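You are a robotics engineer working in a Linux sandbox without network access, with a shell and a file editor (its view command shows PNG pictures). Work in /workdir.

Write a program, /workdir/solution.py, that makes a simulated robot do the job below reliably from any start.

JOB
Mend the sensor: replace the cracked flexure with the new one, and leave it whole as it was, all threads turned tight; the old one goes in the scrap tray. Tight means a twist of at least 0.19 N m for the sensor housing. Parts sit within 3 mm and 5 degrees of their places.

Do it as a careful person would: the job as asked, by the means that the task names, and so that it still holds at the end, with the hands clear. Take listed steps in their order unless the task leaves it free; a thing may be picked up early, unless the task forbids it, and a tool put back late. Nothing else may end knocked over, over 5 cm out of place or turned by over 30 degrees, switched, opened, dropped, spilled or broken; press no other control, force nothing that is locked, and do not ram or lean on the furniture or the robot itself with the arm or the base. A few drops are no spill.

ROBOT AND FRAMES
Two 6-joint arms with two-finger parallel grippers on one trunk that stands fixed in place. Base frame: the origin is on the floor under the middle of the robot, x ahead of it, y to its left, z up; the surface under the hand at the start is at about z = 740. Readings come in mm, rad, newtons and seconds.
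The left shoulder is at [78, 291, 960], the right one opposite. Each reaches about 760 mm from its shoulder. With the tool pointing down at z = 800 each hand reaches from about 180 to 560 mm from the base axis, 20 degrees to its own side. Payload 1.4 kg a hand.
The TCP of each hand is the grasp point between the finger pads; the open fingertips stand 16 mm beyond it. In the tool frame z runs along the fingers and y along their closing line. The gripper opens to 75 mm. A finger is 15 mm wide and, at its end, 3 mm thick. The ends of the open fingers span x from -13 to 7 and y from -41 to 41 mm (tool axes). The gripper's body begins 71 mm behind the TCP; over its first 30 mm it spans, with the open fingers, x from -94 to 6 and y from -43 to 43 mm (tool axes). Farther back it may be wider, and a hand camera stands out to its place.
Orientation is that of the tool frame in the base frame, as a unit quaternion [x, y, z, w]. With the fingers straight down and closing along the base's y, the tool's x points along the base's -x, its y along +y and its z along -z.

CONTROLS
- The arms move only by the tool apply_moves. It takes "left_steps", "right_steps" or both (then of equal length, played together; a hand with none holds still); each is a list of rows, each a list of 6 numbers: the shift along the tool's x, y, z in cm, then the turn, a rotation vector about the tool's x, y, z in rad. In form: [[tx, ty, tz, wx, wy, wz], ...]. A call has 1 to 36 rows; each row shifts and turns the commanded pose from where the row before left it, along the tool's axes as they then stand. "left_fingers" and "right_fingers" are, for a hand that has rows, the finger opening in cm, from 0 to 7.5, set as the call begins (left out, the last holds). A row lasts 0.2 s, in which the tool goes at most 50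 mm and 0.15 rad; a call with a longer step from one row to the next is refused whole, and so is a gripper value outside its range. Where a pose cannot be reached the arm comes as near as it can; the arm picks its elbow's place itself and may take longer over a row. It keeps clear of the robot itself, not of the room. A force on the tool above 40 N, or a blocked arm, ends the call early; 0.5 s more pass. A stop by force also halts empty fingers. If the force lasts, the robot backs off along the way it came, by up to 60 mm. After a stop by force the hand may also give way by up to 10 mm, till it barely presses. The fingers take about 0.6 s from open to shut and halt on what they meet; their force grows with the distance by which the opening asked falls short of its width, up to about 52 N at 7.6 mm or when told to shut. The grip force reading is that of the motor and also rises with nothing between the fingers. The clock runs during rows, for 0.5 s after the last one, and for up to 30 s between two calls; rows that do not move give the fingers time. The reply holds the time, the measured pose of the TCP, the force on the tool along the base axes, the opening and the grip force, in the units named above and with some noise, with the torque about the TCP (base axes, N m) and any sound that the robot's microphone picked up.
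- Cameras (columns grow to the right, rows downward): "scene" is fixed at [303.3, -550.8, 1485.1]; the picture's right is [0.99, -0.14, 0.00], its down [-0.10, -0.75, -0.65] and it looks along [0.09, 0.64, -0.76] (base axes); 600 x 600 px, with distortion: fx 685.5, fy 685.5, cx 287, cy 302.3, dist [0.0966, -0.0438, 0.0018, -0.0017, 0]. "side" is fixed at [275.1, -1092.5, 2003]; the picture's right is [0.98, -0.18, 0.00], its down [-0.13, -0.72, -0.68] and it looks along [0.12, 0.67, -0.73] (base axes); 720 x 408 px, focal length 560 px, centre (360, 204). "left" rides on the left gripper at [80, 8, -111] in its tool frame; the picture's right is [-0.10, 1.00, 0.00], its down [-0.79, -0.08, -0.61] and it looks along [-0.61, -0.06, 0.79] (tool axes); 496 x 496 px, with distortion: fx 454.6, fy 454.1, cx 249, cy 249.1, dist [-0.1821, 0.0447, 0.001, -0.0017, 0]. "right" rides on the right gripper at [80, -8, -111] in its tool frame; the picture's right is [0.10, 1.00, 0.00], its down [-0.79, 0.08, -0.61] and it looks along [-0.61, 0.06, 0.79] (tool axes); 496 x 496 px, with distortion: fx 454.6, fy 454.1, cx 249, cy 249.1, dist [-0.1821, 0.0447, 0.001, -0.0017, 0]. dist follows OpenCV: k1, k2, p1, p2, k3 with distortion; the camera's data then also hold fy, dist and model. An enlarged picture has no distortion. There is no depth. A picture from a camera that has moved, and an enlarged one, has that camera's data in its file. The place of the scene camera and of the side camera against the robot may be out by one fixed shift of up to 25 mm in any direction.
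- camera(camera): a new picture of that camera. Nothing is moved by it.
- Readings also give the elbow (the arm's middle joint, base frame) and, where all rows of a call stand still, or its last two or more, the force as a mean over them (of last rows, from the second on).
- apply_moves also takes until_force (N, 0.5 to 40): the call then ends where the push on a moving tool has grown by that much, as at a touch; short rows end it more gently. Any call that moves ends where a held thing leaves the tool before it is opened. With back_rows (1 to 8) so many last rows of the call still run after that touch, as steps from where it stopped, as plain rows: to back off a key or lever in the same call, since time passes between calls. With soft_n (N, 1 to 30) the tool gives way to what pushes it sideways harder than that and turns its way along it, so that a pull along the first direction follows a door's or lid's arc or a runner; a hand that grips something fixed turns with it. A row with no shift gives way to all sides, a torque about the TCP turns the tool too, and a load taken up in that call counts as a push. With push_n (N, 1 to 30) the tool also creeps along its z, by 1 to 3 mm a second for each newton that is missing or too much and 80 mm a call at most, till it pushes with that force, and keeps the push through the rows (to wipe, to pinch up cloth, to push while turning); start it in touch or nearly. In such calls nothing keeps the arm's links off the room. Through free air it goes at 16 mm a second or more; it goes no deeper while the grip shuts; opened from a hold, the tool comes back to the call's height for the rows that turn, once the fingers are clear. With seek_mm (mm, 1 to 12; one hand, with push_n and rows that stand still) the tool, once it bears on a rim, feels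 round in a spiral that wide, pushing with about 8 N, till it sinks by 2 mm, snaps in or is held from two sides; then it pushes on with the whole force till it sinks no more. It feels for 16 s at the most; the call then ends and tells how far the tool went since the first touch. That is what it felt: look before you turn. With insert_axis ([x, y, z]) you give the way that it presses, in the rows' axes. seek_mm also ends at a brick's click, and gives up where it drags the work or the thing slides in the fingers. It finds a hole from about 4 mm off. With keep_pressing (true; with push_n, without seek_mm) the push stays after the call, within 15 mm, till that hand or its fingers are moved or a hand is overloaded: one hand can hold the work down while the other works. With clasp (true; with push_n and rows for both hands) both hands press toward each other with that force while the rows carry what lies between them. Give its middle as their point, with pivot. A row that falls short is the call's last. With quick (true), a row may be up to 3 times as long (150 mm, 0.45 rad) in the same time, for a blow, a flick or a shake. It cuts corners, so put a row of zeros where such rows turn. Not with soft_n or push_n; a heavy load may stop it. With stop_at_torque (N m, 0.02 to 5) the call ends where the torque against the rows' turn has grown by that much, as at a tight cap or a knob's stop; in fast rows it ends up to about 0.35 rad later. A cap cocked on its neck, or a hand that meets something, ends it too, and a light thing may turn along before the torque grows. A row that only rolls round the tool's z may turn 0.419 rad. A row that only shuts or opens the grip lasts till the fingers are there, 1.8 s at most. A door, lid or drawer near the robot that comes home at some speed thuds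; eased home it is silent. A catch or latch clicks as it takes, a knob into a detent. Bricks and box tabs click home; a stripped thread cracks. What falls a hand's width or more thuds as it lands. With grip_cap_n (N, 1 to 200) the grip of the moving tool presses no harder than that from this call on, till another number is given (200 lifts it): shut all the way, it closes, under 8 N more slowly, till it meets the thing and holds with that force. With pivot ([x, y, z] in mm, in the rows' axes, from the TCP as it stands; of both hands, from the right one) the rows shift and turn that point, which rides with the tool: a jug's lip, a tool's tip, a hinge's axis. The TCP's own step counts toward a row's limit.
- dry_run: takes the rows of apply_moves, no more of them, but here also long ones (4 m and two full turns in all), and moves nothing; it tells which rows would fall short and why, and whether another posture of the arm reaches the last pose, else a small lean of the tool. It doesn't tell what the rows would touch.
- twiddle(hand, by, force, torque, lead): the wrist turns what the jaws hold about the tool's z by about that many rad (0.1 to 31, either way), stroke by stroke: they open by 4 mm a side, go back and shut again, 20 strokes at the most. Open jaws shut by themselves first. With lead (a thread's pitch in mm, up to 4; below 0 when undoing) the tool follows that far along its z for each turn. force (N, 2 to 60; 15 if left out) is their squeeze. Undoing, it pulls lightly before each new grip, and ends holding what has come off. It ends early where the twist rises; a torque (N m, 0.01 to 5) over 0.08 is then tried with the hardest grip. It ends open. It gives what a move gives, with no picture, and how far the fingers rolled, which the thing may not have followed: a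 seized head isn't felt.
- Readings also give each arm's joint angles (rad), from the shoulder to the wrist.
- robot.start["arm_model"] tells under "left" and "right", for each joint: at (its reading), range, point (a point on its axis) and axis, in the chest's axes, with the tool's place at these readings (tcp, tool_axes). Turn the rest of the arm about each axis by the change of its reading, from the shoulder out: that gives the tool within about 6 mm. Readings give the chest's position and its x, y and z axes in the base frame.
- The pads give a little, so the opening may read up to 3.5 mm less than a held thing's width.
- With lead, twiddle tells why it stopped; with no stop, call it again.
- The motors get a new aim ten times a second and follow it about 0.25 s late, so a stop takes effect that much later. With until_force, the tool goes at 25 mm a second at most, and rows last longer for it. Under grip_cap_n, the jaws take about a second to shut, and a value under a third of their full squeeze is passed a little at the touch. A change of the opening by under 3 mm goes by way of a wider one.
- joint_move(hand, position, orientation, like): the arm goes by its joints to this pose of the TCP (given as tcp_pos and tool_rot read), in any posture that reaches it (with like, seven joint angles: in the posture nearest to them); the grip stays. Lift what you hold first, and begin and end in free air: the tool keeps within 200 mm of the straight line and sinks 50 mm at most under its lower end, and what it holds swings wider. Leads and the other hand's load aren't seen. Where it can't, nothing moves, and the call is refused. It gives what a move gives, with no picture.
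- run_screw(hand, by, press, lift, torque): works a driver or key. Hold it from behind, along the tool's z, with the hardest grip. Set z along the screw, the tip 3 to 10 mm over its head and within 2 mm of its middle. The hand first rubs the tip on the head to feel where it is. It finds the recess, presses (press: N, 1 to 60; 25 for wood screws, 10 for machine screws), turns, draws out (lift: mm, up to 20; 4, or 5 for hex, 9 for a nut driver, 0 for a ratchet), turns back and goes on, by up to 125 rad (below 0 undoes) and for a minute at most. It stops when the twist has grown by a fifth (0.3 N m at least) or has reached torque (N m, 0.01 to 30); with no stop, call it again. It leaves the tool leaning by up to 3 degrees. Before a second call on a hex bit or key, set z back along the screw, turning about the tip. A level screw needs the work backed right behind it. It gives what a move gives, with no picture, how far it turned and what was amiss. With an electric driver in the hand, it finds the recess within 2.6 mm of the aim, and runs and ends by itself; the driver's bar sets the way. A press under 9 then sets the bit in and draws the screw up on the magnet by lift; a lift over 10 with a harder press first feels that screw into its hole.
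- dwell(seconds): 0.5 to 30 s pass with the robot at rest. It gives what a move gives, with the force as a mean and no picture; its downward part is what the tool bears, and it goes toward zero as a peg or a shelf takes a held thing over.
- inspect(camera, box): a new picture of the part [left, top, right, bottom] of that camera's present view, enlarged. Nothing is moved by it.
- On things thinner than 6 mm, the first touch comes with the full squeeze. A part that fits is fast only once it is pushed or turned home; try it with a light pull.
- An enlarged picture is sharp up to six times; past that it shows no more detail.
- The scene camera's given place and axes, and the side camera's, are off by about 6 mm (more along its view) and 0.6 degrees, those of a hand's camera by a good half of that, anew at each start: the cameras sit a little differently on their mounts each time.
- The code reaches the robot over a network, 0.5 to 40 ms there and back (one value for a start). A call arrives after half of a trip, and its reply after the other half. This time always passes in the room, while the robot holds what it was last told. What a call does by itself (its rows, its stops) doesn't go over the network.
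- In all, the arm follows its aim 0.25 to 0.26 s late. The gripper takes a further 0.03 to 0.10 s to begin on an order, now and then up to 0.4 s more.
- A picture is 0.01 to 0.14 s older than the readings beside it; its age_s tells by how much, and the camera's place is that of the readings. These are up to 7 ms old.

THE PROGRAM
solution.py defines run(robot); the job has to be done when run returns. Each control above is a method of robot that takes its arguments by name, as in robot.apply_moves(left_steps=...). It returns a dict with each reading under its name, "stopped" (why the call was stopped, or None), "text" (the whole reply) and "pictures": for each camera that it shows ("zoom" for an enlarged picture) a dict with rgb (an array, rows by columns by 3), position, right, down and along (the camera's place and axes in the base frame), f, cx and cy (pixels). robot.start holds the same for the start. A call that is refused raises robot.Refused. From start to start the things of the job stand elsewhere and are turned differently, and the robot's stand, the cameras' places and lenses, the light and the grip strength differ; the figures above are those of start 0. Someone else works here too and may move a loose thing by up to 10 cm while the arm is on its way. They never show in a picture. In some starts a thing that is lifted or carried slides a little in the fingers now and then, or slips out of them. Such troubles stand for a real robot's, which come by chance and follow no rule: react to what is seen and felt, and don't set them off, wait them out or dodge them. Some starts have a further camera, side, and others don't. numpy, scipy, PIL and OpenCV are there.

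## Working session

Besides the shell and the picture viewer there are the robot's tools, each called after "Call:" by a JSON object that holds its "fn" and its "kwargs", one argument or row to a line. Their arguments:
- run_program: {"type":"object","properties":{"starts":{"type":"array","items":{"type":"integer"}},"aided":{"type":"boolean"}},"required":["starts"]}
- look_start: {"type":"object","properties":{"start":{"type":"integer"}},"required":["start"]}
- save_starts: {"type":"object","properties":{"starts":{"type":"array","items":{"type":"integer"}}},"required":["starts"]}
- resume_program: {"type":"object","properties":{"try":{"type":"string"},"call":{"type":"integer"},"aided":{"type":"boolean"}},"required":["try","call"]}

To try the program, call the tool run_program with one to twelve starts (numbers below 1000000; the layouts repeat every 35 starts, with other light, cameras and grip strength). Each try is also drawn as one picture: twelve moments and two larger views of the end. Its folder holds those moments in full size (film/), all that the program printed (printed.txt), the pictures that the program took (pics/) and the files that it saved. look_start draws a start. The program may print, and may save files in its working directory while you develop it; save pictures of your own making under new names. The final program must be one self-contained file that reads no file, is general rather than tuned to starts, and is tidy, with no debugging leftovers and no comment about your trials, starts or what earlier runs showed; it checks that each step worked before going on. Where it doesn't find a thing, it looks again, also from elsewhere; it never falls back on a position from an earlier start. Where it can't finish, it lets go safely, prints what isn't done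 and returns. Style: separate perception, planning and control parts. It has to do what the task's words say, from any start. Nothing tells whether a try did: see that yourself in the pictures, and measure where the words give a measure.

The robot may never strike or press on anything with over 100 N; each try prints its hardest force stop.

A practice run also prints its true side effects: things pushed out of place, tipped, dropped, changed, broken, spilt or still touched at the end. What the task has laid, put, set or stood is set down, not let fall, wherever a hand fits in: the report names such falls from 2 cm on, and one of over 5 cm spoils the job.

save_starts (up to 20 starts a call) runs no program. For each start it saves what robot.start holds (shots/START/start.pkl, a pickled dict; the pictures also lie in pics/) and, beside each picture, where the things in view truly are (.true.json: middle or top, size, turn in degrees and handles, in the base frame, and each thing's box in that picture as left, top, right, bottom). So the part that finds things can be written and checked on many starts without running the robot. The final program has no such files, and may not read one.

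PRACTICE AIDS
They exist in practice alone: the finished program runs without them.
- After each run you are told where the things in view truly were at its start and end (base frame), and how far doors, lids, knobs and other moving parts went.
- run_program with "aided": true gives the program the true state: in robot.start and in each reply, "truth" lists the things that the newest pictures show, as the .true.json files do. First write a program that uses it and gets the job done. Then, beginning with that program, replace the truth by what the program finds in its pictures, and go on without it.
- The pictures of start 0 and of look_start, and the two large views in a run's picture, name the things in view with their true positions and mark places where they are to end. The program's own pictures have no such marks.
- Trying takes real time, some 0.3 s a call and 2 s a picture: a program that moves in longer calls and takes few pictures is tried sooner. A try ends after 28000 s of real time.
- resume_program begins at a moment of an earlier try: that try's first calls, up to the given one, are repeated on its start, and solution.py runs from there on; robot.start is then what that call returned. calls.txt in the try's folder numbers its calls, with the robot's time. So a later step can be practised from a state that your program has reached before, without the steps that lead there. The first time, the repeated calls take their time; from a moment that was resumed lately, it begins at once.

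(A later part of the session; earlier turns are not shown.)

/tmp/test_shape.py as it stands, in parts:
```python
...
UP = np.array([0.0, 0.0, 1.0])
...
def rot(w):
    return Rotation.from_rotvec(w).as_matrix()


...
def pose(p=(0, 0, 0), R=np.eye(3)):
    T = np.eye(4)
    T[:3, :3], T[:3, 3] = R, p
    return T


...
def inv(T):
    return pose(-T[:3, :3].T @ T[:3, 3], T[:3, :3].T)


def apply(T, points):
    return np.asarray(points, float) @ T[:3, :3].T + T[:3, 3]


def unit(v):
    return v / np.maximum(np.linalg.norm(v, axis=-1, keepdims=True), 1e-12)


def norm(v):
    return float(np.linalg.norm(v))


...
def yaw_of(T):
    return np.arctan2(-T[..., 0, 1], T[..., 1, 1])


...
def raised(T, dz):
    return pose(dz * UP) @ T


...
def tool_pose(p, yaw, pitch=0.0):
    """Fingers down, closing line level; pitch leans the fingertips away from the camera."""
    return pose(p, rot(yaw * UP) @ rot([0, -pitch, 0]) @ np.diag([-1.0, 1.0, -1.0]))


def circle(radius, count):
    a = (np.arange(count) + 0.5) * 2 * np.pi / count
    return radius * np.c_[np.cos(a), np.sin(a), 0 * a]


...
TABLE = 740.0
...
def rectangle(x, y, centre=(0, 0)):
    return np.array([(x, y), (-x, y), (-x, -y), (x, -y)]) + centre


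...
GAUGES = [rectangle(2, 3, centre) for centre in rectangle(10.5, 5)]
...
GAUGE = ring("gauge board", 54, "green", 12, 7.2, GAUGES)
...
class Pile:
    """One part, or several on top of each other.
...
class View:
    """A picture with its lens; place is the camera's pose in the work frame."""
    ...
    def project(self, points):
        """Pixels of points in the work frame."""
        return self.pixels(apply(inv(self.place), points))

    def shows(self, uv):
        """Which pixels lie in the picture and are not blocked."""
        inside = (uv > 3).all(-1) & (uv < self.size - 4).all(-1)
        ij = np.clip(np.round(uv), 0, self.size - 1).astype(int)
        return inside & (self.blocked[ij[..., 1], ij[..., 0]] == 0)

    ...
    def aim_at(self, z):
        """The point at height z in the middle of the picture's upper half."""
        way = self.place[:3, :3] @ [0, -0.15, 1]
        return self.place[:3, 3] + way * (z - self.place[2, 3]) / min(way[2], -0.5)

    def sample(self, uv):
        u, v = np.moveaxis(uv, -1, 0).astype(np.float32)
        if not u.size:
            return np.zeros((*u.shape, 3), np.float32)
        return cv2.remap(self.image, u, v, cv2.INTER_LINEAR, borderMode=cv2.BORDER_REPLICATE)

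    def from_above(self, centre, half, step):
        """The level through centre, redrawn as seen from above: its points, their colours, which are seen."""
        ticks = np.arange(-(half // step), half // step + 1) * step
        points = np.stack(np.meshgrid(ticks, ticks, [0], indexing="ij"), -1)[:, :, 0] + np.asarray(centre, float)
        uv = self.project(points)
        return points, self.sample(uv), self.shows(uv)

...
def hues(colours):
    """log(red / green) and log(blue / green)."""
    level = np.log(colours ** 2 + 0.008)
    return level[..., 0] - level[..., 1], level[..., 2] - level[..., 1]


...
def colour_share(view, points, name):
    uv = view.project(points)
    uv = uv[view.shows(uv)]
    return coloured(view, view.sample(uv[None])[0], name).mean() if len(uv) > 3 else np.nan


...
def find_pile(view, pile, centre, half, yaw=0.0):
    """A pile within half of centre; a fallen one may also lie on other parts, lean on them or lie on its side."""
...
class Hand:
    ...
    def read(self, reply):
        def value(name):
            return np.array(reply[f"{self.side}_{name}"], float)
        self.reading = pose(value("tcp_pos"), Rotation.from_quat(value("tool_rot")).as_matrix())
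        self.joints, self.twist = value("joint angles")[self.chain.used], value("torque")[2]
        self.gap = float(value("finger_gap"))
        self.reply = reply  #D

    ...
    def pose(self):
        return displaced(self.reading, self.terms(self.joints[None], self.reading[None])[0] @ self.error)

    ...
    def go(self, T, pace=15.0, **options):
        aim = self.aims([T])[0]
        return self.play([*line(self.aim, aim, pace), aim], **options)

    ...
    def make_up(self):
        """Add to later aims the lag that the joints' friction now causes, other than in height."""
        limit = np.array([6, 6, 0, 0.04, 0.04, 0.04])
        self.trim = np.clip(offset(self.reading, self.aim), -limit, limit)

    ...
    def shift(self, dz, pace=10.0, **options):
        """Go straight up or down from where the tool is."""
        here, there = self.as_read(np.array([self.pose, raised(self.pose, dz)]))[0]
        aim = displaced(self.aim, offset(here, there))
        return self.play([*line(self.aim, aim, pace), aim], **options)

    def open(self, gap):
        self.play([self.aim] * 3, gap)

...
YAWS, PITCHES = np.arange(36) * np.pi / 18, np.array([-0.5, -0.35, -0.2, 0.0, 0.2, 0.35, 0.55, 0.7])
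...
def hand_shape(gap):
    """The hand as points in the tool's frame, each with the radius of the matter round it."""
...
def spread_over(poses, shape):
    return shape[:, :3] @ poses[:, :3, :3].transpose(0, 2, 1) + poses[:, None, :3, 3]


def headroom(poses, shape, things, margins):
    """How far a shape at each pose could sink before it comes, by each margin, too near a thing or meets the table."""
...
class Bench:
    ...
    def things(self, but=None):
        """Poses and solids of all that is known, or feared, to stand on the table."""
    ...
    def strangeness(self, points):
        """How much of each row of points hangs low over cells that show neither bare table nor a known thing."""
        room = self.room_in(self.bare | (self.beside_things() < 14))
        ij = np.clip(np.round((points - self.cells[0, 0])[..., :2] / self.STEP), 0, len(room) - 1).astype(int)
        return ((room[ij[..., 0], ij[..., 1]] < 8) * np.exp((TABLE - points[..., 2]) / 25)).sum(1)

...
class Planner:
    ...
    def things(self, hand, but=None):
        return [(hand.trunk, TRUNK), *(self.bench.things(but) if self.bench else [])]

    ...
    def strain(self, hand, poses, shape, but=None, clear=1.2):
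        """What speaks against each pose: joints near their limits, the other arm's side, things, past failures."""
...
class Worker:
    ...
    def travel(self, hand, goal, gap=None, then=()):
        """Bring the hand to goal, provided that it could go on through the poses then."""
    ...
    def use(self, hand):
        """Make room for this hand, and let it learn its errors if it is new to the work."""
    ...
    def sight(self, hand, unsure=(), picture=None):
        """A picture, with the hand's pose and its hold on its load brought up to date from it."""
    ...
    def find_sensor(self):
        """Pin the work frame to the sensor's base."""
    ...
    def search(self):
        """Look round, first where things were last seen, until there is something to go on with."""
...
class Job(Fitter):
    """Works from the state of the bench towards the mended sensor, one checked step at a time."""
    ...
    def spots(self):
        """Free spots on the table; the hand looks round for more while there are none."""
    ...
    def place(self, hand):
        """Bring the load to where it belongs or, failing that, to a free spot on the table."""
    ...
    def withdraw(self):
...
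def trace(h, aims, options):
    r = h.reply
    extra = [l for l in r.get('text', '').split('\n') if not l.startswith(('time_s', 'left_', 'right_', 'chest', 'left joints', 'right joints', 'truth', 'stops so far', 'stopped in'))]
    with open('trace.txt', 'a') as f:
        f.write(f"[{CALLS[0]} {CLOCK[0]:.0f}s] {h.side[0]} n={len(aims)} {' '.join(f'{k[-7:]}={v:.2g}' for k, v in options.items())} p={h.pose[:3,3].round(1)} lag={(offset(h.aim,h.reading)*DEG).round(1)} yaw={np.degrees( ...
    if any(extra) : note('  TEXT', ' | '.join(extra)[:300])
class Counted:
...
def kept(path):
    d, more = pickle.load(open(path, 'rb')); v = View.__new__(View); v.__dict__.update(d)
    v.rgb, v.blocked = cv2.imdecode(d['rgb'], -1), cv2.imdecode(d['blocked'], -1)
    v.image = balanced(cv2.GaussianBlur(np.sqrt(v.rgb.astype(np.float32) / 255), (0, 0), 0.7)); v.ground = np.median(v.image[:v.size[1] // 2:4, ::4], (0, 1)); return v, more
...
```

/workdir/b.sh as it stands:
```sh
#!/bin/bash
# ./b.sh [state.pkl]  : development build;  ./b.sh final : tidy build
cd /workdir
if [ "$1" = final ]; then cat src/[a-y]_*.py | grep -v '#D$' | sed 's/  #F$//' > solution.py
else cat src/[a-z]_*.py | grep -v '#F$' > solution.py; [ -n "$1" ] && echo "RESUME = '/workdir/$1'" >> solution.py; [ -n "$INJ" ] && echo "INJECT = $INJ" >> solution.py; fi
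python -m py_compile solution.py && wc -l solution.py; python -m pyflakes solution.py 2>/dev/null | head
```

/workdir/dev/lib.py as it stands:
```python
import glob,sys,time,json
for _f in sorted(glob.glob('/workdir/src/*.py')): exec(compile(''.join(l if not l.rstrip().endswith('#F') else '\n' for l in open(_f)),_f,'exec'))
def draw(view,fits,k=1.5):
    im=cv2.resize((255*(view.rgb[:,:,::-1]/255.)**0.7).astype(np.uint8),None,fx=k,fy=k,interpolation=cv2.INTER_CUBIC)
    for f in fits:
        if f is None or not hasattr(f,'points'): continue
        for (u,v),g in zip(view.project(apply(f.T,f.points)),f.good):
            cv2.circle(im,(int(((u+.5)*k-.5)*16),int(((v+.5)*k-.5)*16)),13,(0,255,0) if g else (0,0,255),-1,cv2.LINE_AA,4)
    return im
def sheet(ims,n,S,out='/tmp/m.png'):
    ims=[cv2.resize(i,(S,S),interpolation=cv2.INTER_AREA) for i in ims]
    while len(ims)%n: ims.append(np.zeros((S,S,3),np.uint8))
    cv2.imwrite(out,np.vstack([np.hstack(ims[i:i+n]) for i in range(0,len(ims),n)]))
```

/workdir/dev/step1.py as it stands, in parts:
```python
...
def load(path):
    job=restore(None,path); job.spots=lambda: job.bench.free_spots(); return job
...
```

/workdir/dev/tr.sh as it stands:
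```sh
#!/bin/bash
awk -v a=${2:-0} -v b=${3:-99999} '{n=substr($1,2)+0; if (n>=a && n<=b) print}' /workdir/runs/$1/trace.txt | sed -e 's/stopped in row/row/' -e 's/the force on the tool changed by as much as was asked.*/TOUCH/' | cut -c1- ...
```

```bash
cd /workdir; ./b.sh; cat >> solution.py <<'EOF'

def run(robot):
    robot = Counted(robot); job = Job(robot); job.find_sensor(); job.search()
    hand = job.hands[0]; job.use(hand); spots = job.spots()
    print('base', job.bench.base[:3,3], [s.T[:2,3].round() for s in spots])
    def snap(k):
        r = robot.camera(camera='scene'); v = View(r['pictures']['scene']); uv = v.project(hand.reading[:3,3] - 70*hand.reading[:3,2])
        z = robot.inspect(camera='scene', box=[max(0,int(uv[0]-140)),max(0,int(uv[1]-140)),min(599,int(uv[0]+140)),min(599,int(uv[1]+140))])
        pickle.dump((z['pictures'], hand.reading, hand.pose, hand.trunk, hand.gap), open(f'shape{k}.pkl','wb'))
    for k, roll in enumerate((-0.87,)):
        try:
            T = hand.trunk @ pose([370, 0, 900], rot([roll, 0, 0]) @ np.diag([-1., 1, -1]))
            job.travel(hand, hand.trunk @ tool_pose([370, 40, 930], 0, 0), 62); hand.go(T); snap(k)
            hand.go(hand.trunk @ tool_pose([370, 40, 930], 0, 0))
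        except Trouble as t: print('roll', roll, t)
    pile = Pile([GAUGE], None)
    for k, pitch in enumerate((0.0, -0.6, -0.75, -0.9, 0.8, 0.95, 1.1)):
        best = (1e9, None, None)
        for h in job.hands:
          for s in spots:
            G = np.array([tool_pose(s.T[:3,3] + 45 * UP, y, pitch) for y in YAWS])
            c = job.planner.strain(h, G, hand_shape(62), clear=-30) + job.planner.strain(h, raised(G, 40), hand_shape(62)) + 3 * job.bench.strangeness(spread_over(raised(G, -40), hand_shape(62))) + 2 * (h is not job.busy)
            c += 30 * (headroom(raised(G, -20), hand_shape(62), job.bench.things(), (25,))[0] < headroom(raised(G, -20), hand_shape(62), [], (25,))[0] - 0.01)
            if c.min() < best[0]: best = (c.min(), h, G[c.argmin()])
        c, hand, T = best
        print('pitch', pitch, c, hand.side, T[:3,3], np.degrees(yaw_of(T)))
        if c > 25: continue
        try:
            job.use(hand); job.travel(hand, raised(T, 40), 62); n = hand.sightings; job.sight(hand); hand.go(raised(T, 12), 8); job.sight(hand)
            hand.make_up()
            for force in (8, 10, 10):
                t = hand.go(raised(T, -45), 2, until_force=force)
                low = spread_over(hand.pose[None], hand_shape(62))[0][:, 2] - hand_shape(62)[:, 3]
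                print('   touch', t, 'tcp z', hand.pose[2,3].round(1), 'model low', low.min().round(1), hand_shape(62)[low.argmin()], 'pitch', np.degrees(np.arcsin(-hand.pose[2,0])).round(1), 'roll', np.degrees(hand.pose[2,1]).round(1), 'seen', hand.sightings - n, hand.reply[hand.side+'_force'], hand.reply[hand.side+'_torque'])
            snap(10 + k)
            hand.shift(50, 10)
        except Trouble as t: print('   ', t)
    job.withdraw()
EOF
cp solution.py /tmp/test_shape.py
```

```text
2505 solution.py
```

Call:
{"fn": "run_program", "kwargs": {
  "starts": [0]
}}

```text
start 0: the program ran to its end; ended at 180 s after 110 calls; force stops 0; side effects: none; picture: runs/041_start0/film.png
truly, at the start (base frame, mm): new flexure middle [312.0, -195.0, 746.0], turned 34.0 degrees; stylus middle [375.0, 40.0, 821.0], turned -90.0 degrees; sensor housing middle [375.0, 40.0, 793.0], turned -90.0 degrees; scrap tray top [381.0, 227.0, 744.0], turned -113.0 degrees; green spares board middle [335.0, -125.0, 758.0], turned -90.0 degrees; scrap tray middle [381.0, 227.0, 752.0], turned -113.0 degrees; pattern projector middle [210.0, -275.0, 771.0], turned -90.0 degrees; diffuser ring middle [292.0, -282.0, 751.0], turned -90.0 degrees; ring light middle [380.0, -282.0, 752.0], turned -90.0 degrees; marker ball middle [200.0, -340.0, 761.0], turned -90.0 degrees; grey projector board middle [340.0, -320.0, 748.0], turned -90.0 degrees; knurled nut middle [255.0, -365.0, 754.0], turned -90.0 degrees; spacer middle [310.0, -365.0, 761.0], turned -90.0 degrees; camera middle [465.0, -282.0, 766.0], turned -90.0 degrees; lens cap middle [385.0, -362.0, 752.0], turned -90.0 degrees; long lens middle [465.0, -360.0, 774.0], turned -90.0 degrees
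truly, at the end (base frame, mm): new flexure middle [312.0, -195.0, 746.0], turned 34.0 degrees; stylus middle [375.0, 40.0, 821.0], turned -90.0 degrees; sensor housing middle [375.0, 40.0, 793.0], turned -90.0 degrees; scrap tray top [381.0, 227.0, 744.0], turned -113.0 degrees; spacer middle [310.0, -365.0, 761.0], turned -90.0 degrees; diffuser ring middle [292.0, -282.0, 751.0], turned -90.0 degrees; pattern projector middle [210.0, -275.0, 771.0], turned -90.0 degrees; knurled nut middle [255.0, -365.0, 754.0], turned -90.0 degrees; marker ball middle [200.0, -340.0, 761.0], turned -90.0 degrees; ring light middle [380.0, -282.0, 752.0], turned -90.0 degrees; lens cap middle [385.0, -362.0, 752.0], turned -90.0 degrees; grey projector board middle [340.0, -320.0, 748.0], turned -90.0 degrees; long lens middle [465.0, -360.0, 774.0], turned -90.0 degrees; camera middle [465.0, -282.0, 766.0], turned -90.0 degrees; scrap tray middle [381.0, 227.0, 752.0], turned -113.0 degrees; green spares board middle [335.0, -125.0, 758.0], turned -90.0 degrees
 True tcp z 758.7 model low 741.1 [  6.  -34.3  17.5   0. ] pitch 0.3 roll 0.0 seen 1 [0.8, 0.4, 0.5] [0.0, 0.04, -0.02]
pitch -0.6 2.0 right [257.97 -20.61 785.  ] -60.00000000000005
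   touch True tcp z 759.0 model low 742.2 [-4.  31.  17.5  0. ] pitch -35.0 roll -0.5 seen 1 [1.3, 0.8, -2.0] [0.05, 0.06, 0.0]
   touch True tcp z 758.9 model low 742.0 [-4.  31.  17.5  0. ] pitch -35.3 roll -0.5 seen 1 [-0.2, -1.1, -1.6] [0.1, -0.07, 0.01]
   touch True tcp z 758.8 model low 742.0 [-4.  31.  17.5  0. ] pitch -35.2 roll -0.3 seen 1 [2.7, 2.1, -2.4] [-0.06, 0.04, 0.05]
pitch -0.75 0.0 right [257.97 -20.61 785.  ] -60.00000000000005
   touch True tcp z 772.4 model low 756.6 [-4.  31.  17.5  0. ] pitch -43.1 roll -0.7 seen 1 [0.3, -0.2, 3.8] [-0.41, -0.47, -0.22]
   touch True tcp z 773.2 model low 757.4 [-4.  31.  17.5  0. ] pitch -43.4 roll -0.7 seen 1 [-0.8, -2.2, 3.9] [-0.35, -0.42, -0.21]
   touch True tcp z 773.2 model low 757.5 [-4.  31.  17.5  0. ] pitch -43.6 roll -0.5 seen 1 [-1.0, -1.5, 3.2] [-0.4, -0.42, -0.17]
pitch -0.9 15.2154776819385 left [257.97  29.39 785.  ] 80.0
   touch True tcp z 783.6 model low 756.1 [-80. -55. -82.  15.] pitch -51.9 roll 0.2 seen 1 [0.1, 1.6, 2.5] [0.27, -0.16, 0.16]
   touch True tcp z 783.9 model low 755.9 [-80. -55. -82.  15.] pitch -52.1 roll 0.2 seen 1 [-0.7, 2.4, 1.7] [0.32, -0.16, 0.21]
   touch True tcp z 784.6 model low 755.8 [-80. -55. -82.  15.] pitch -52.5 roll 0.2 seen 1 [0.9, 0.1, -2.5] [-0.05, 0.01, -0.05]
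pitch 0.8 0.2243431079183017 left [ 502.97 -115.61  785.  ] -90.00000000000001
   touch True tcp z 793.1 model low 776.4 [ 6.  34.3 17.5  0. ] pitch 45.0 roll -0.1 seen 0 [-7.0, 3.6, 1.1] [0.02, 0.0, 0.07]
   touch True tcp z 775.7 model low 759.1 [ 6.  34.3 17.5  0. ] pitch 45.2 roll -0.0 seen 0 [-5.9, 4.4, -0.2] [-0.04, -0.05, 0.04]
   touch True tcp z 771.5 model low 754.9 [ 6.  34.3 17.5  0. ] pitch 45.4 roll -0.1 seen 0 [2.9, -1.5, -0.9] [-0.04, 0.02, 0.0]
pitch 0.95 0.2243431079183017 left [ 502.97 -115.61  785.  ] -90.00000000000001
   touch True tcp z 785.3 model low 770.0 [  6.  -34.3  17.5   0. ] pitch 53.7 roll 0.2 seen 0 [0.5, 0.3, -0.1] [-0.01, 0.0, 0.0]
   touch True tcp z 758.9 model low 743.5 [  80.   10. -126.   23.] pitch 54.7 roll -0.0 seen 0 [3.5, -2.0, 0.1] [0.07, 0.04, 0.05]
   touch True tcp z 758.9 model low 742.7 [  80.  -10. -126.   23.] pitch 55.0 roll 0.0 seen 0 [3.1, -2.7, 0.7] [0.07, 0.02, 0.01]
pitch 1.1 100.72434310791832 left [ 502.97 -115.61  785.  ] -90.00000000000001
```

```bash
cd /workdir; ./b.sh; head -8 runs/041_start0/printed.txt; ls runs/041_start0; cat > dev/shape.py <<'EOF'
exec(open('/workdir/dev/lib.py').read())
ims=[]
for k in sys.argv[1:]:
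    pics,reading,P,trunk,gap=pickle.load(open(f'/workdir/runs/041_start0/shape{k}.pkl','rb'))
    v=View(pics['zoom']); im=draw(v,[],1.0); T=inv(trunk)@P
    sh=hand_shape(gap)
    for (x,y,z,r),uv in zip(sh,v.project(apply(T,sh[:,:3]))):
        d=norm(apply(T,[x,y,z])-v.place[:3,3]); cv2.circle(im,tuple(np.round(uv).astype(int)),max(1,int(r*v.focal[0]/d)),(0,255,0),1,cv2.LINE_AA)
    ims.append(im); print(im.shape)
sheet(ims,min(2,len(ims)),900 if len(ims)==1 else 700)
EOF
python dev/shape.py 0
```

```text
2505 solution.py
base [377.97  29.39 740.  ] [array([258., -21.]), array([258.,  29.]), array([258.,  74.]), array([488., 124.]), array([493., -61.]), array([ 503., -116.]), array([298., 129.]), array([498.,  74.]), array([ 503., -166.]), array([508.,  24.]), array([493., 169.]), array([ 548., -166.]), array([463., 324.]), array([538., -71.])]
pitch 0.0 0.0 left [257.97 -20.61 785.  ] -69.99999999999999
   touch True tcp z 759.6 model low 742.1 [-2.   32.65 17.5   0.  ] pitch -0.0 roll -0.0 seen 1 [-3.0, 4.5, 2.1] [0.0, 0.02, 0.01]
   touch True tcp z 759.4 model low 741.9 [ 6.  34.3 17.5  0. ] pitch -0.0 roll -0.0 seen 1 [-2.2, 4.5, 2.1] [0.01, 0.0, 0.03]
   touch True tcp z 758.7 model low 741.1 [  6.  -34.3  17.5   0. ] pitch 0.3 roll 0.0 seen 1 [0.8, 0.4, 0.5] [0.0, 0.04, -0.02]
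pitch -0.6 2.0 right [257.97 -20.61 785.  ] -60.00000000000005
   touch True tcp z 759.0 model low 742.2 [-4.  31.  17.5  0. ] pitch -35.0 roll -0.5 seen 1 [1.3, 0.8, -2.0] [0.05, 0.06, 0.0]
   touch True tcp z 758.9 model low 742.0 [-4.  31.  17.5  0. ] pitch -35.3 roll -0.5 seen 1 [-0.2, -1.1, -1.6] [0.1, -0.07, 0.01]
calls.txt
dbg
film
film.png
log.txt
pics
printed.txt
shape0.pkl
shape10.pkl
shape11.pkl
shape12.pkl
shape13.pkl
shape14.pkl
shape15.pkl
solution.py
trace.txt
views
(600, 600, 3)
```

View /tmp/m.png

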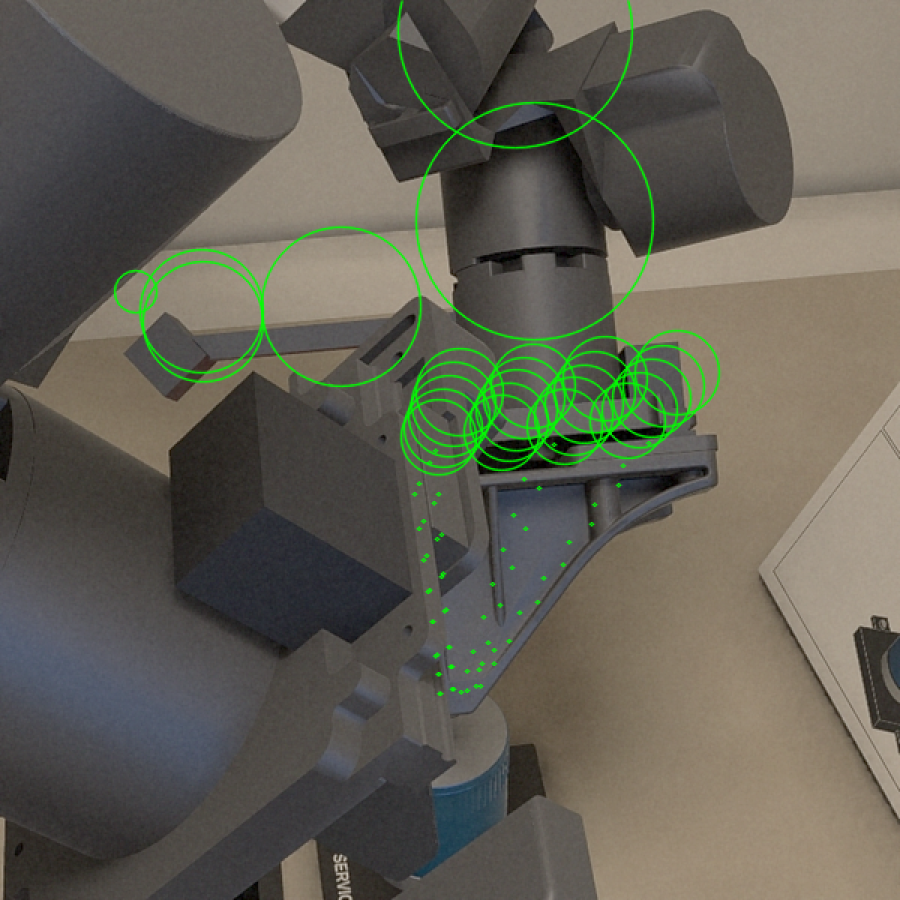

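```bash
cd /workdir; tail -8 runs/039_start126/printed.txt; W=200 dev/tr.sh 039_start126 500 | tail -24; python - <<'EOF'
import glob,re,numpy as np
L=[]
for f in glob.glob('/workdir/runs/03[579]_start*/trace.txt'):
    if '126' in f: continue
    for l in open(f):
        m=re.search(r'n=2  p=.*?lag=\[(.*?)\]',l)
        if m:
            v=np.array(m.group(1).split(),float); L.append((np.linalg.norm(v[:3]),np.linalg.norm(v[3:]),f[14:26],l[:10]))
a=np.array([l[:2] for l in L]); print(len(a), np.percentile(a,[50,90,99,100],axis=0))
print(sorted(L)[-6:]); print(sorted(L,key=lambda l:l[1])[-6:])
EOF
```

```text
Trying again: the gauge board does not go down into its place.
Trying again: the gauge board does not go down into its place.
Trying again: the left hand was stopped: it fell short.
Trying again: the left hand was stopped: it fell short.
Trying again: the left hand was stopped: it fell short.
Trying again: the fingers met something on the way to the gauge board.
Given up: the left hand was stopped: it fell short. Not done: the cracked flexure is still in the sensor.
The left hand stays where it is: the left hand was stopped: it fell short.
[500 1063s] l n=5 l_force=12 p=[468.6 376.1 783.1] lag=[  2.1  -0.7 -13.7  -2.1  -3.7   2.3] yaw=-89 F=[-0.5, -0.2, 1.2] T=[-0.03, 0.05, 0.02] gap=61.8  
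[502 1064s] l n=8 l_force=12 p=[469.7 381.  777.5] lag=[  3.6 -17.7   1.7  -2.5  -3.2   2.1] yaw=-90 F=[0.2, -0.1, 2.4] T=[-0.39, 0.0, 0.02] gap=61.8 row 4 (left hand): TOUCH
[503 1066s] l n=3  p=[468.9 363.  783. ] lag=[  1.7  -6.3 -10.1  -1.5  -3.2   1.8] yaw=-90 F=[4.6, -1.0, -3.6] T=[-0.04, -0.01, -0.03] gap=61.8  
[505 1068s] l n=7 fingers=6.2 p=[472.2 355.  834.3] lag=[ 3.1  1.1  3.9  0.3 -0.4 -0.1] yaw=-90 F=[-1.3, 1.8, 1.1] T=[0.04, 0.02, -0.06] gap=61.8  
[507 1071s] l n=6 l_force=12 p=[466.4 377.7 799.7] lag=[ 0.6  0.7  3.1 -0.  -0.3  0.4] yaw=-89 F=[-5.2, 0.3, 2.3] T=[0.05, -0.05, -0.01] gap=61.8  
[509 1073s] l n=7 l_force=12 p=[469.1 395.1 778.4] lag=[ 1.5 -2.2  3.5 -0.3  0.2  0. ] yaw=-90 F=[1.8, -2.1, 4.5] T=[-0.52, 0.12, 0.14] gap=61.8  
[511 1074s] l n=2  p=[468.7 397.9 778. ] lag=[ 1.  -2.5  7.4 -0.2  0.8 -0.5] yaw=-90 F=[-1.1, -3.0, 10.1] T=[-0.97, 0.21, 0.13] gap=61.8  
[512 1075s] l n=2  p=[468.3 398.3 777.5] lag=[ 0.3 -2.3 10.9  0.2  1.7 -1. ] yaw=-90 F=[-1.5, -3.6, 15.2] T=[-1.55, 0.44, 0.21] gap=61.8  
[513 1076s] l n=2  p=[468.4 399.1 777.2] lag=[-0.3 -1.4 14.   0.7  2.6 -1.4] yaw=-90 F=[3.0, -7.1, 17.9] T=[-1.92, 0.64, 0.32] gap=61.8  
[514 1078s] l n=5 p_cap_n=40 fingers=0 p=[466.  400.6 777.9] lag=[-2.8 -0.  14.7  1.3  3.4 -1.5] yaw=-90 F=[1.2, -3.3, 20.5] T=[-2.34, 0.34, 0.01] gap=48.8  
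[515 1080s] l n=6 l_force=15 p=[469.4 401.  787. ] lag=[ 0.6  0.4  1.   0.4  0.4 -0.3] yaw=-89 F=[1.1, 0.3, -2.3] T=[0.06, 0.05, -0.06] gap=48.8  
[518 1085s] l n=18  p=[472.3 -28.5 784. ] lag=[ 2.8  1.3  3.9  0.3 -0.3  0.2] yaw=-80 F=[-2.8, 2.3, 1.2] T=[0.07, -0.02, -0.01] gap=48.8  
[520 1092s] l n=36  p=[470.6 -38.2 779.1] lag=[-4.6 14.9  5.9  0.9  0.4 49. ] yaw=-120 F=[-2.6, 1.3, 1.7] T=[0.05, 0.04, 0.12] gap=48.8  left hand out of reach, approached as far as the arm can: row 3
[522 1100s] l n=36  p=[482.2 -16.7 831.8] lag=[-0.1  0.4 -3.3 -0.9 -0.3 -1. ] yaw=-102 F=[9.4, -2.0, -2.1] T=[-0.01, 0.02, -0.06] gap=48.8  
[523 1105s] l n=21  p=[472.3 341.3 774.1] lag=[ 4.4 -0.1 -7.  -0.9 -0.3 -1.3] yaw=-1 F=[0.1, -0.5, 2.9] T=[0.02, 0.04, -0.02] gap=48.8  
[524 1108s] l n=11 l_force=8 p=[487.7 342.6 755.9] lag=[15.4  2.   1.9 -0.2 -3.  -0.5] yaw=-1 F=[-3.9, -1.6, 5.9] T=[0.07, 0.0, 0.11] gap=48.8  
1134 [[ 2.78657135  0.58309519]
 [ 4.77953963  1.05875286]
 [ 7.10291592  1.52098338]
 [11.78982612  2.15870331]]
[(np.float64(7.638717169787085), np.float64(1.2409673645990857), '037_start113', '[207 353s]'), (np.float64(7.737570678190927), np.float64(0.9165151389911681), '035_start106', '[161 299s]'), (np.float64(7.826876771739798), np.float64(1.3038404810405297), '035_start107', '[316 552s]'), (np.float64(8.230431337420901), np.float64(1.452583904633395), '035_start111', '[284 525s]'), (np.float64(9.68607247546703), np.float64(1.4866068747318506), '035_start106', '[162 300s]'), (np.float64(11.789826122551595), np.float64(2.1587033144922905), '035_start106', '[163 301s]')]
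[(np.float64(1.1224972160321824), np.float64(1.6431676725154982), '035_start105', '[92 177s] '), (np.float64(1.8466185312619388), np.float64(1.7088007490635064), '037_start112', '[280 534s]'), (np.float64(1.2206555615733703), np.float64(1.711724276862369), '035_start105', '[91 176s] '), (np.float64(4.294182110716778), np.float64(1.7972200755611427), '035_start104', '[88 179s] '), (np.float64(4.1952353926806065), np.float64(1.8466185312619388), '035_start104', '[89 180s] '), (np.float64(11.789826122551595), np.float64(2.1587033144922905), '035_start106', '[163 301s]')]
```

```bash
cd /workdir; grep -c "observe gauge board [0-9]" runs/0[23]*/log.txt runs/04*/log.txt | grep -v ":0"; grep -h "observe gauge board [0-9]" runs/*/log.txt | grep -o "tilt [0-9.]*" | sort | uniq -c; python - <<'EOF'
import glob,re,numpy as np
L=[]
for f in glob.glob('/workdir/runs/03[5-9]_start*/log.txt'):
    for l in open(f):
        m=re.search(r'at grasp \[(.*?)\]',l)
        if m:
            v=np.array(m.group(1).split(),float); L.append((round(np.linalg.norm(v[:3]),1),round(np.linalg.norm(v[3:]),1),f[14:26],l[:10],list(v[:3])))
a=np.array([l[:2] for l in L]); print(len(a), np.percentile(a,[50,90,99,100],axis=0))
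for l in sorted(L)[-10:]: print(l)
EOF
```

```text
runs/023_start38/log.txt:36
runs/023_start41/log.txt:4
runs/023_start47/log.txt:5
runs/023_start53/log.txt:5
runs/023_start54/log.txt:12
runs/025_start36/log.txt:9
runs/025_start38/log.txt:33
runs/025_start41/log.txt:9
runs/025_start47/log.txt:5
runs/025_start53/log.txt:6
runs/026_start27/log.txt:5
runs/026_start29/log.txt:6
runs/028_start22/log.txt:213
runs/035_start110/log.txt:11
runs/037_start123/log.txt:6
runs/039_start126/log.txt:37
     50 tilt 0
      4 tilt 1
     36 tilt 180
      4 tilt 20
      1 tilt 21
     33 tilt 55
    209 tilt 90
354 [[0.9   0.3  ]
 [1.47  0.5  ]
 [3.494 0.7  ]
 [4.4   1.1  ]]
(np.float64(2.8), np.float64(0.4), '039_start134', '[231 380s ', [np.float64(1.91), np.float64(1.84), np.float64(0.98)])
(np.float64(2.8), np.float64(0.7), '035_start109', '[238 393s ', [np.float64(-1.87), np.float64(1.07), np.float64(-1.8)])
(np.float64(3.1), np.float64(0.3), '035_start103', '[175 312s ', [np.float64(-2.75), np.float64(1.04), np.float64(-1.08)])
(np.float64(3.3), np.float64(0.3), '039_start126', '[170 329s ', [np.float64(-1.76), np.float64(0.67), np.float64(-2.74)])
(np.float64(3.3), np.float64(1.1), '039_start126', '[513 1076s', [np.float64(-0.61), np.float64(0.94), np.float64(3.11)])
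(np.float64(3.4), np.float64(0.4), '035_start104', '[142 267s ', [np.float64(-1.57), np.float64(1.89), np.float64(-2.31)])
(np.float64(3.6), np.float64(0.3), '035_start107', '[152 268s ', [np.float64(-1.52), np.float64(2.45), np.float64(-2.2)])
(np.float64(3.6), np.float64(0.7), '039_start134', '[178 311s ', [np.float64(1.8), np.float64(1.93), np.float64(2.4)])
(np.float64(4.1), np.float64(0.1), '037_start116', '[277 499s ', [np.float64(-1.69), np.float64(0.74), np.float64(-3.62)])
(np.float64(4.4), np.float64(0.6), '035_start107', '[69 100s 1', [np.float64(-2.34), np.float64(-0.93), np.float64(-3.61)])
```

```bash
cd /workdir; for r in 023_start38 023_start41 023_start47 023_start53 023_start54 025_start36 025_start38 025_start41 025_start47 025_start53 026_start27 026_start29 035_start110 037_start123 039_start126; do echo $r $(grep "observe gauge board [0-9]" runs/$r/log.txt | awk '{printf "%s:%s ", substr($1,2), $7} /tilt/{match($0,/tilt [0-9]+/); printf "(%s) ", substr($0,RSTART+5,RLENGTH-5)}' | cut -c1-420); ls runs/$r/views 2>/dev/null | wc -l; done
```

```text
023_start38 138:0.59 (180) 167:0.65 (180) 237:0.66 (180) 239:0.59 (180) 245:0.63 (180) 248:0.62 (180) 250:0.58 (180) 256:0.66 (180) 259:0.58 (180) 265:0.68 (180) 268:0.58 (180) 274:0.66 (180) 277:0.64 (180) 279:0.60 (180) 285:0.65 (180) 288:0.57 (180) 294:0.67 (180) 297:0.57 (180) 303:0.66 (180) 306:0.58 (180) 312:0.64 (180) 315:0.64 (180) 317:0.61 (180) 322:0.63 (180) 324:0.59 (180) 330:0.64 (180) 333:0.62 (180) 335:0.60 (180)
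120
023_start41 153:0.83 (0) 156:0.82 (0) 158:0.79 (0) 160:0.81 (0)
67
023_start47 166:0.86 (0) 273:0.84 (0) 275:0.89 (0) 277:0.91 (0) 325:0.82 (0)
122
023_start53 155:0.90 (0) 178:0.74 (0) 180:0.72 (0) 182:0.78 (0) 194:0.76 (0)
140
023_start54 142:0.70 (0) 173:0.79 (0) 179:0.80 (0) 181:0.76 (0) 183:0.76 (0) 196:0.84 (0) 316:0.86 (0) 318:0.77 (0) 323:0.87 (0) 325:0.78 (0) 327:0.74 (0) 345:0.73 (0)
128
025_start36 145:0.82 (1) 154:0.82 (1) 156:0.76 (1) 158:0.75 (1) 169:0.78 (0) 290:0.79 (0) 292:0.81 (0) 294:0.75 (0) 309:0.79 (0)
177
025_start38 167:0.40 (55) 170:0.25 (55) 203:0.53 (55) 217:0.43 (55) 220:0.90 (55) 226:0.78 (55) 228:0.79 (55) 233:0.77 (55) 235:0.78 (55) 240:0.78 (55) 242:0.82 (55) 247:0.78 (55) 249:0.78 (55) 254:0.74 (55) 256:0.77 (55) 261:0.77 (55) 263:0.78 (55) 268:0.74 (55) 270:0.80 (55) 275:0.78 (55) 277:0.78 (55) 282:0.74 (55) 284:0.79 (55) 289:0.75 (55) 291:0.79 (55) 296:0.76 (55) 298:0.79 (55) 303:0.74 (55) 305:0.79 (55) 310:0.73 (55)
91
025_start41 147:0.81 (0) 150:0.88 (0) 152:0.80 (0) 154:0.81 (0) 180:0.83 (0) 256:0.86 (0) 258:0.77 (0) 260:0.75 (0) 277:0.80 (0)
121
025_start47 172:0.80 (0) 291:0.79 (0) 293:0.73 (0) 295:0.75 (0) 315:0.72 (0)
154
025_start53 131:0.80 (21) 158:0.97 (0) 244:0.89 (0) 246:0.80 (0) 248:0.83 (0) 265:0.74 (0)
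142
026_start27 197:0.87 331:0.85 333:0.78 335:0.81 353:0.81
131
026_start29 144:0.76 177:0.75 180:0.74 182:0.81 184:0.83 195:0.76
76
035_start110 216:0.59 247:0.65 425:0.68 427:0.66 429:0.68 542:0.66 548:0.88 551:0.90 553:0.79 555:0.76 570:0.84
171
037_start123 261:0.62 289:0.76 373:0.83 375:0.78 377:0.78 390:0.82
144
039_start126 127:0.97 196:0.82 198:0.84 230:0.85 238:0.81 240:0.80 242:0.80 255:0.77 260:0.73 262:0.76 264:0.78 317:0.72 322:0.71 324:0.75 326:0.79 360:0.71 385:0.93 387:0.94 389:0.87 404:0.84 409:0.93 411:0.96 413:0.96 449:0.95 473:0.75 476:0.82 478:0.86 480:0.88 485:0.81 489:0.81 491:0.81 493:0.84 499:0.76 501:0.88 506:0.78 508:0.85 510:0.82
133
```

```bash
cd /workdir; cat > dev/gset.py <<'EOF'
exec(open('/workdir/dev/lib.py').read())
import re
from multiprocessing import Pool
right_way_up=lambda v,p,f:f
jobs=[]
for r in '023_start38 023_start41 023_start47 023_start53 023_start54 025_start36 025_start38 025_start41 025_start47 025_start53 026_start27 026_start29 035_start110 037_start123 039_start126'.split():
    calls=[int(l[1:].split()[0]) for l in open(f'/workdir/runs/{r}/log.txt') if re.search(r'observe gauge board 0\.[5-9]',l)]
    if 'start38' in r: calls=calls[:9]
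    jobs+=[f'/workdir/runs/{r}/views/{c:04d}_sight.pkl' for c in calls]
def one(p):
    if not os.path.exists(p): return None
    v,m=kept(p); pile=Pile([GAUGE],None,fallen=True)
    pts,col,seen=v.from_above([*v.aim_at(TABLE)[:2],TABLE+8],200,2.0)
    fit=find_pile(v,pile,v.aim_at(TABLE),150)
    return None if fit is None else (p,fit.T,fit.share)
with Pool(2) as P: res=[r for r in P.map(one,jobs,1) if r]
pickle.dump(res,open('/workdir/dev/gset.pkl','wb')); print(len(jobs),len(res))
EOF
time OMP_NUM_THREADS=1 python dev/gset.py
cat > dev/gview.py <<'EOF'
exec(open('/workdir/dev/lib.py').read())
res=pickle.load(open('/workdir/dev/gset.pkl','rb')); ims=[]
for k,(p,T,sh) in enumerate(res):
    v,m=kept(p); eye=apply(inv(T),v.place[:3,3]); z=12*(eye[2]>6)
    t=np.arange(-27,27,.5); P=np.stack(np.meshgrid(t,t,[z],indexing='ij'),-1)[:,:,0]
    uv=v.project(apply(T,P)); im=(np.clip(v.sample(uv)*1.15,0,1)[:,:,::-1]*255*(0.4+0.6*v.shows(uv)[...,None])).astype(np.uint8).copy()
    cv2.putText(im,f'{k} {p.split("start")[1].split("/")[0]}',(1,9),0,.33,(255,255,255)); ims.append(im)
sheet(ims,13,108)
EOF
python dev/gview.py
```

```text
138 138
real	5m39.863s
user	10m51.268s
sys	0m9.864s
```

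View /tmp/m.png

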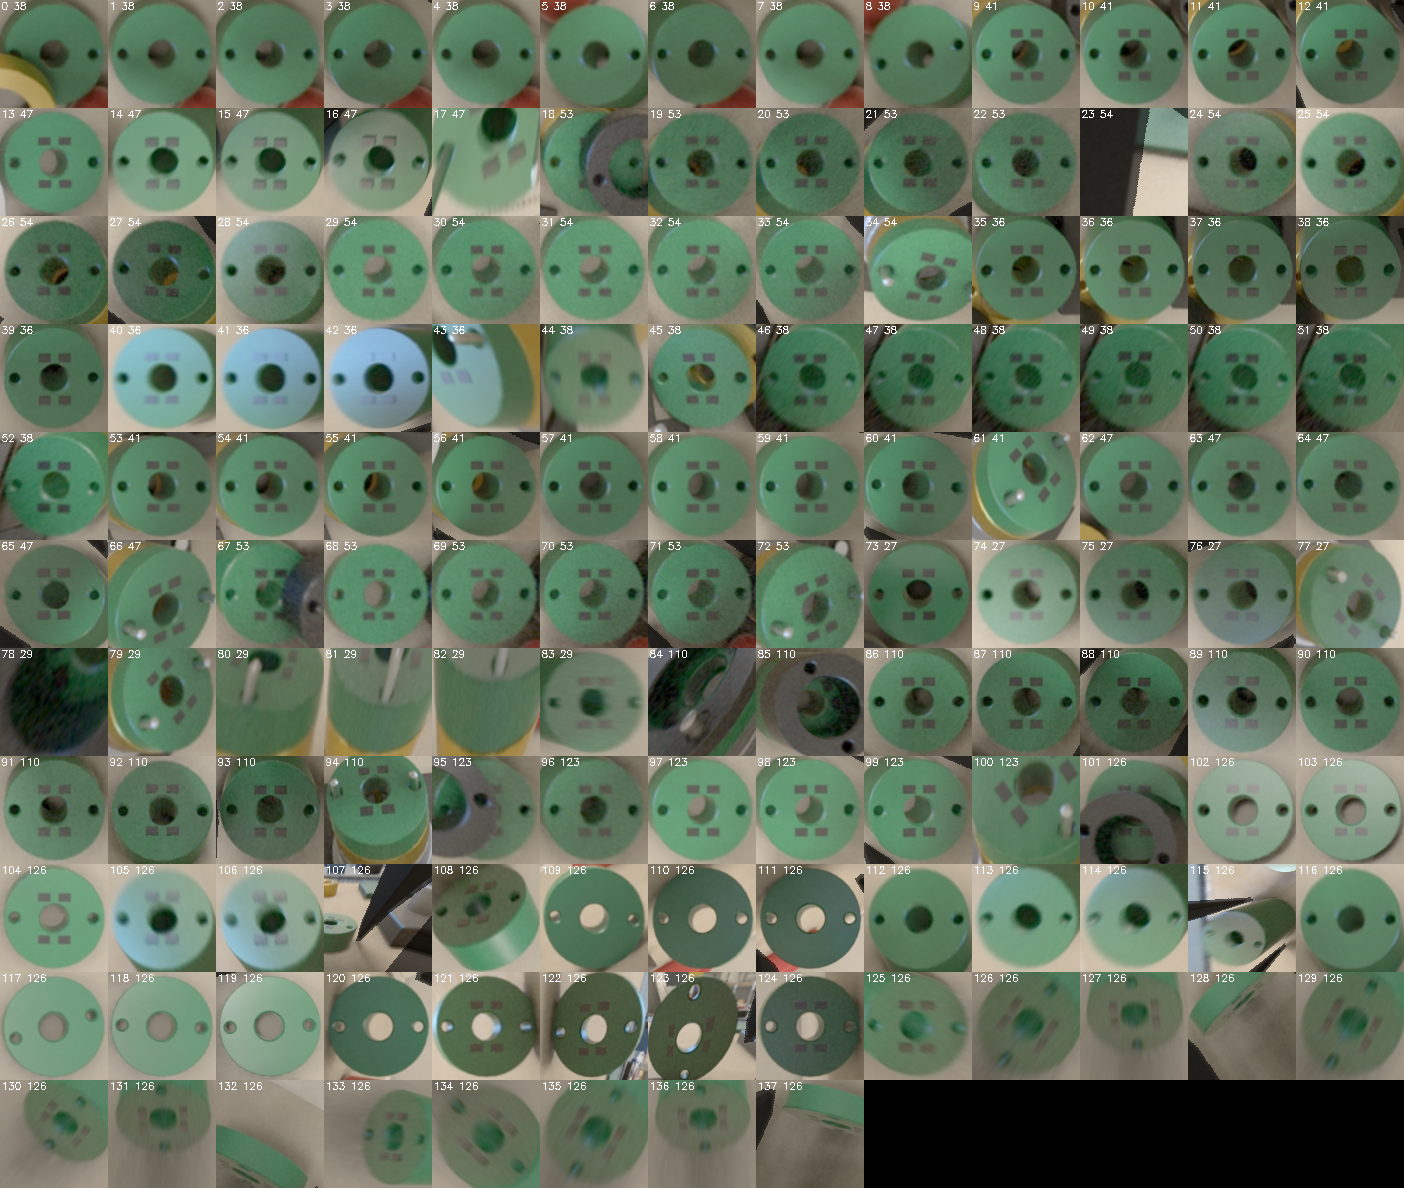

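```bash
cd /workdir; cat > dev/gtest.py <<'EOF'
exec(open('/workdir/dev/lib.py').read())
res=pickle.load(open('/workdir/dev/gset.pkl','rb'))
def feat(view,T):
    eye=apply(inv(T),view.place[:3,3]); z=12*(eye[2]>6)
    spot=rectangle(1,1.5)
    on=np.array([np.c_[c.mean(0)+spot,[z]*4] for c in GAUGES]); off=on*[1.45,1,1]
    off2=on*[1,2.3,1]
    uv=view.project(apply(T,np.array([on,off,off2]))); ok=view.shows(uv).all()
    red,blue=hues(view.sample(uv.reshape(12,4,2)).mean(1)); red=red.reshape(3,4)
    face=circle(11.6,48)+z*UP; g=colour_share(view,apply(T,face),'green')
    r=hues(view.sample(view.project(apply(T,face))[None])[0])[0]
    return ok, abs(unit(eye-z*UP)[2]), np.median(red[1:]), np.median(blue[4:]), np.sort(red[0]-red[1:].mean(0)), np.percentile(r,90)-np.percentile(r,30)
for k,(p,T,sh) in enumerate(res):
    v,m=kept(p); f=feat(v,T)
    if k in (0,1,5,6,8,9,13,16,18,19,21,22,27,34,39,40,41,42,44,46,52,61,67,73,76,83,85,88,89,95,96,101,102,103,104,105,106,108,109,110,112,113,114,116,117,118,119,120,121,122,124,125,126,131): print(k,f'{sh:.2f}',int(f[0]),f'{f[1]:.2f} red {f[2]:.2f} blue {f[3]:.2f}',f[4],f'{f[5]:.2f}')
EOF
python dev/gtest.py
```

```text
0 0.59 1 0.88 red -0.74 blue -0.57 [-0.39 -0.03  0.01  0.02] 0.44
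1 0.66 1 0.87 red -0.74 blue -0.53 [-0.    0.    0.01  0.02] 0.07
5 0.63 1 0.72 red -0.70 blue -0.52 [-0.03 -0.02 -0.02  0.01] 0.12
6 0.57 1 0.65 red -0.56 blue -0.54 [-0.03 -0.01 -0.    0.  ] 0.16
8 0.59 1 0.71 red -0.71 blue -0.54 [-0.02 -0.02  0.    0.  ] 0.13
9 0.83 1 0.78 red -0.65 blue -0.47 [0.41 0.57 0.62 0.73] 0.76
13 0.86 1 0.87 red -0.80 blue -0.48 [0.61 0.66 0.71 0.74] 0.91
16 0.82 1 0.28 red -0.17 blue -0.28 [0.17 0.17 0.2  0.25] 0.26
18 0.72 1 0.88 red -0.58 blue -0.46 [0.13 0.19 0.31 0.45] 0.86
19 0.74 1 0.72 red -0.65 blue -0.50 [0.48 0.5  0.55 0.56] 0.70
21 0.78 1 0.58 red -0.63 blue -0.52 [0.37 0.46 0.56 0.74] 0.67
22 0.78 1 0.72 red -0.66 blue -0.50 [0.42 0.46 0.56 0.7 ] 0.70
27 0.76 1 0.68 red -0.62 blue -0.49 [0.41 0.46 0.5  0.78] 0.76
34 0.44 1 0.94 red -0.83 blue -0.50 [-0.1  -0.01  0.01  0.04] 0.40
39 0.80 1 0.71 red -0.55 blue -0.47 [0.44 0.49 0.66 0.68] 0.70
40 0.79 1 0.60 red -0.61 blue 0.06 [0.16 0.19 0.24 0.29] 0.32
41 0.81 1 0.51 red -0.55 blue 0.19 [0.09 0.09 0.19 0.2 ] 0.21
42 0.76 1 0.43 red -0.48 blue 0.27 [0.02 0.04 0.06 0.06] 0.18
44 0.76 1 0.35 red -0.29 blue -0.40 [0.12 0.17 0.19 0.29] 0.28
46 0.78 1 0.43 red -0.92 blue -0.56 [0.34 0.38 0.59 0.6 ] 0.87
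52 0.77 1 0.60 red -1.01 blue -0.50 [0.57 0.63 0.67 0.69] 0.97
61 0.39 1 0.88 red -0.81 blue -0.50 [-0.23 -0.07 -0.02  0.13] 0.62
67 0.73 1 0.68 red -0.66 blue -0.51 [0.17 0.35 0.51 0.65] 0.69
73 0.87 1 0.93 red -0.67 blue -0.49 [0.55 0.61 0.69 0.79] 0.96
76 0.81 1 0.73 red -0.30 blue -0.15 [0.16 0.23 0.31 0.44] 0.31
83 0.75 1 0.37 red -0.25 blue -0.33 [0.2  0.22 0.24 0.24] 0.31
85 0.64 1 0.77 red 0.05 blue -0.11 [-0.4  -0.23 -0.03 -0.02] 0.82
88 0.83 1 0.69 red -0.55 blue -0.56 [0.42 0.53 0.81 1.04] 0.85
89 0.85 1 0.80 red -0.36 blue -0.22 [0.26 0.3  0.35 0.5 ] 0.41
95 0.61 1 0.65 red -0.32 blue -0.37 [0.01 0.24 0.35 0.38] 0.47
96 0.76 1 0.68 red -0.43 blue -0.45 [0.34 0.37 0.38 0.55] 0.53
101 0.66 1 0.81 red -0.51 blue -0.42 [0.29 0.43 0.44 0.52] 0.34
102 0.84 1 0.99 red -0.23 blue -0.21 [0.19 0.24 0.31 0.34] 0.32
103 0.86 1 0.98 red -0.21 blue -0.20 [0.21 0.23 0.32 0.39] 0.33
104 0.88 1 0.95 red -0.64 blue -0.44 [0.57 0.6  0.6  0.63] 0.75
105 0.82 1 0.37 red -0.43 blue -0.10 [0.13 0.15 0.16 0.22] 0.26
106 0.79 1 0.28 red -0.32 blue -0.12 [0.14 0.14 0.18 0.19] 0.22
108 0.32 1 0.60 red -0.33 blue -0.53 [-0.35  0.05  0.16  0.18] 0.34
109 0.89 1 0.95 red -0.72 blue -0.50 [-0.01 -0.01 -0.    0.01] 0.03
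110 0.97 1 0.99 red -0.50 blue -0.36 [-0.    0.    0.01  0.02] 0.06
112 0.58 1 0.60 red -0.67 blue -0.56 [-0.04 -0.01  0.    0.02] 0.05
113 0.56 1 0.38 red -0.63 blue -0.40 [-0.01 -0.    0.    0.01] 0.02
114 0.64 1 0.28 red -0.48 blue -0.34 [-0.01 -0.01  0.    0.02] 0.10
116 0.59 1 0.61 red -0.67 blue -0.50 [-0.02 -0.    0.01  0.01] 0.08
117 0.67 1 0.96 red -0.56 blue -0.39 [-0.03 -0.02  0.02  0.02] 0.10
118 0.74 1 0.97 red -0.51 blue -0.37 [-0.04 -0.02  0.02  0.03] 0.14
119 0.75 1 0.98 red -0.39 blue -0.30 [-0.04 -0.02  0.03  0.03] 0.15
120 0.96 1 0.99 red -0.70 blue -0.39 [-0.03  0.    0.02  0.02] 0.06
121 0.92 1 0.96 red -0.35 blue -0.61 [0.44 0.45 0.49 0.54] 0.61
122 0.53 1 0.83 red -0.29 blue -0.61 [0.12 0.15 0.37 0.48] 0.50
124 0.94 1 0.97 red -0.36 blue -0.30 [0.34 0.38 0.42 0.42] 0.49
125 0.69 1 0.35 red -0.30 blue -0.46 [0.26 0.27 0.34 0.38] 0.45
126 0.65 1 0.25 red -0.23 blue -0.44 [-0.04 -0.01  0.11  0.18] 0.28
131 0.43 1 0.29 red -0.01 blue -0.30 [-0.51 -0.47 -0.04 -0.03] 0.15
```

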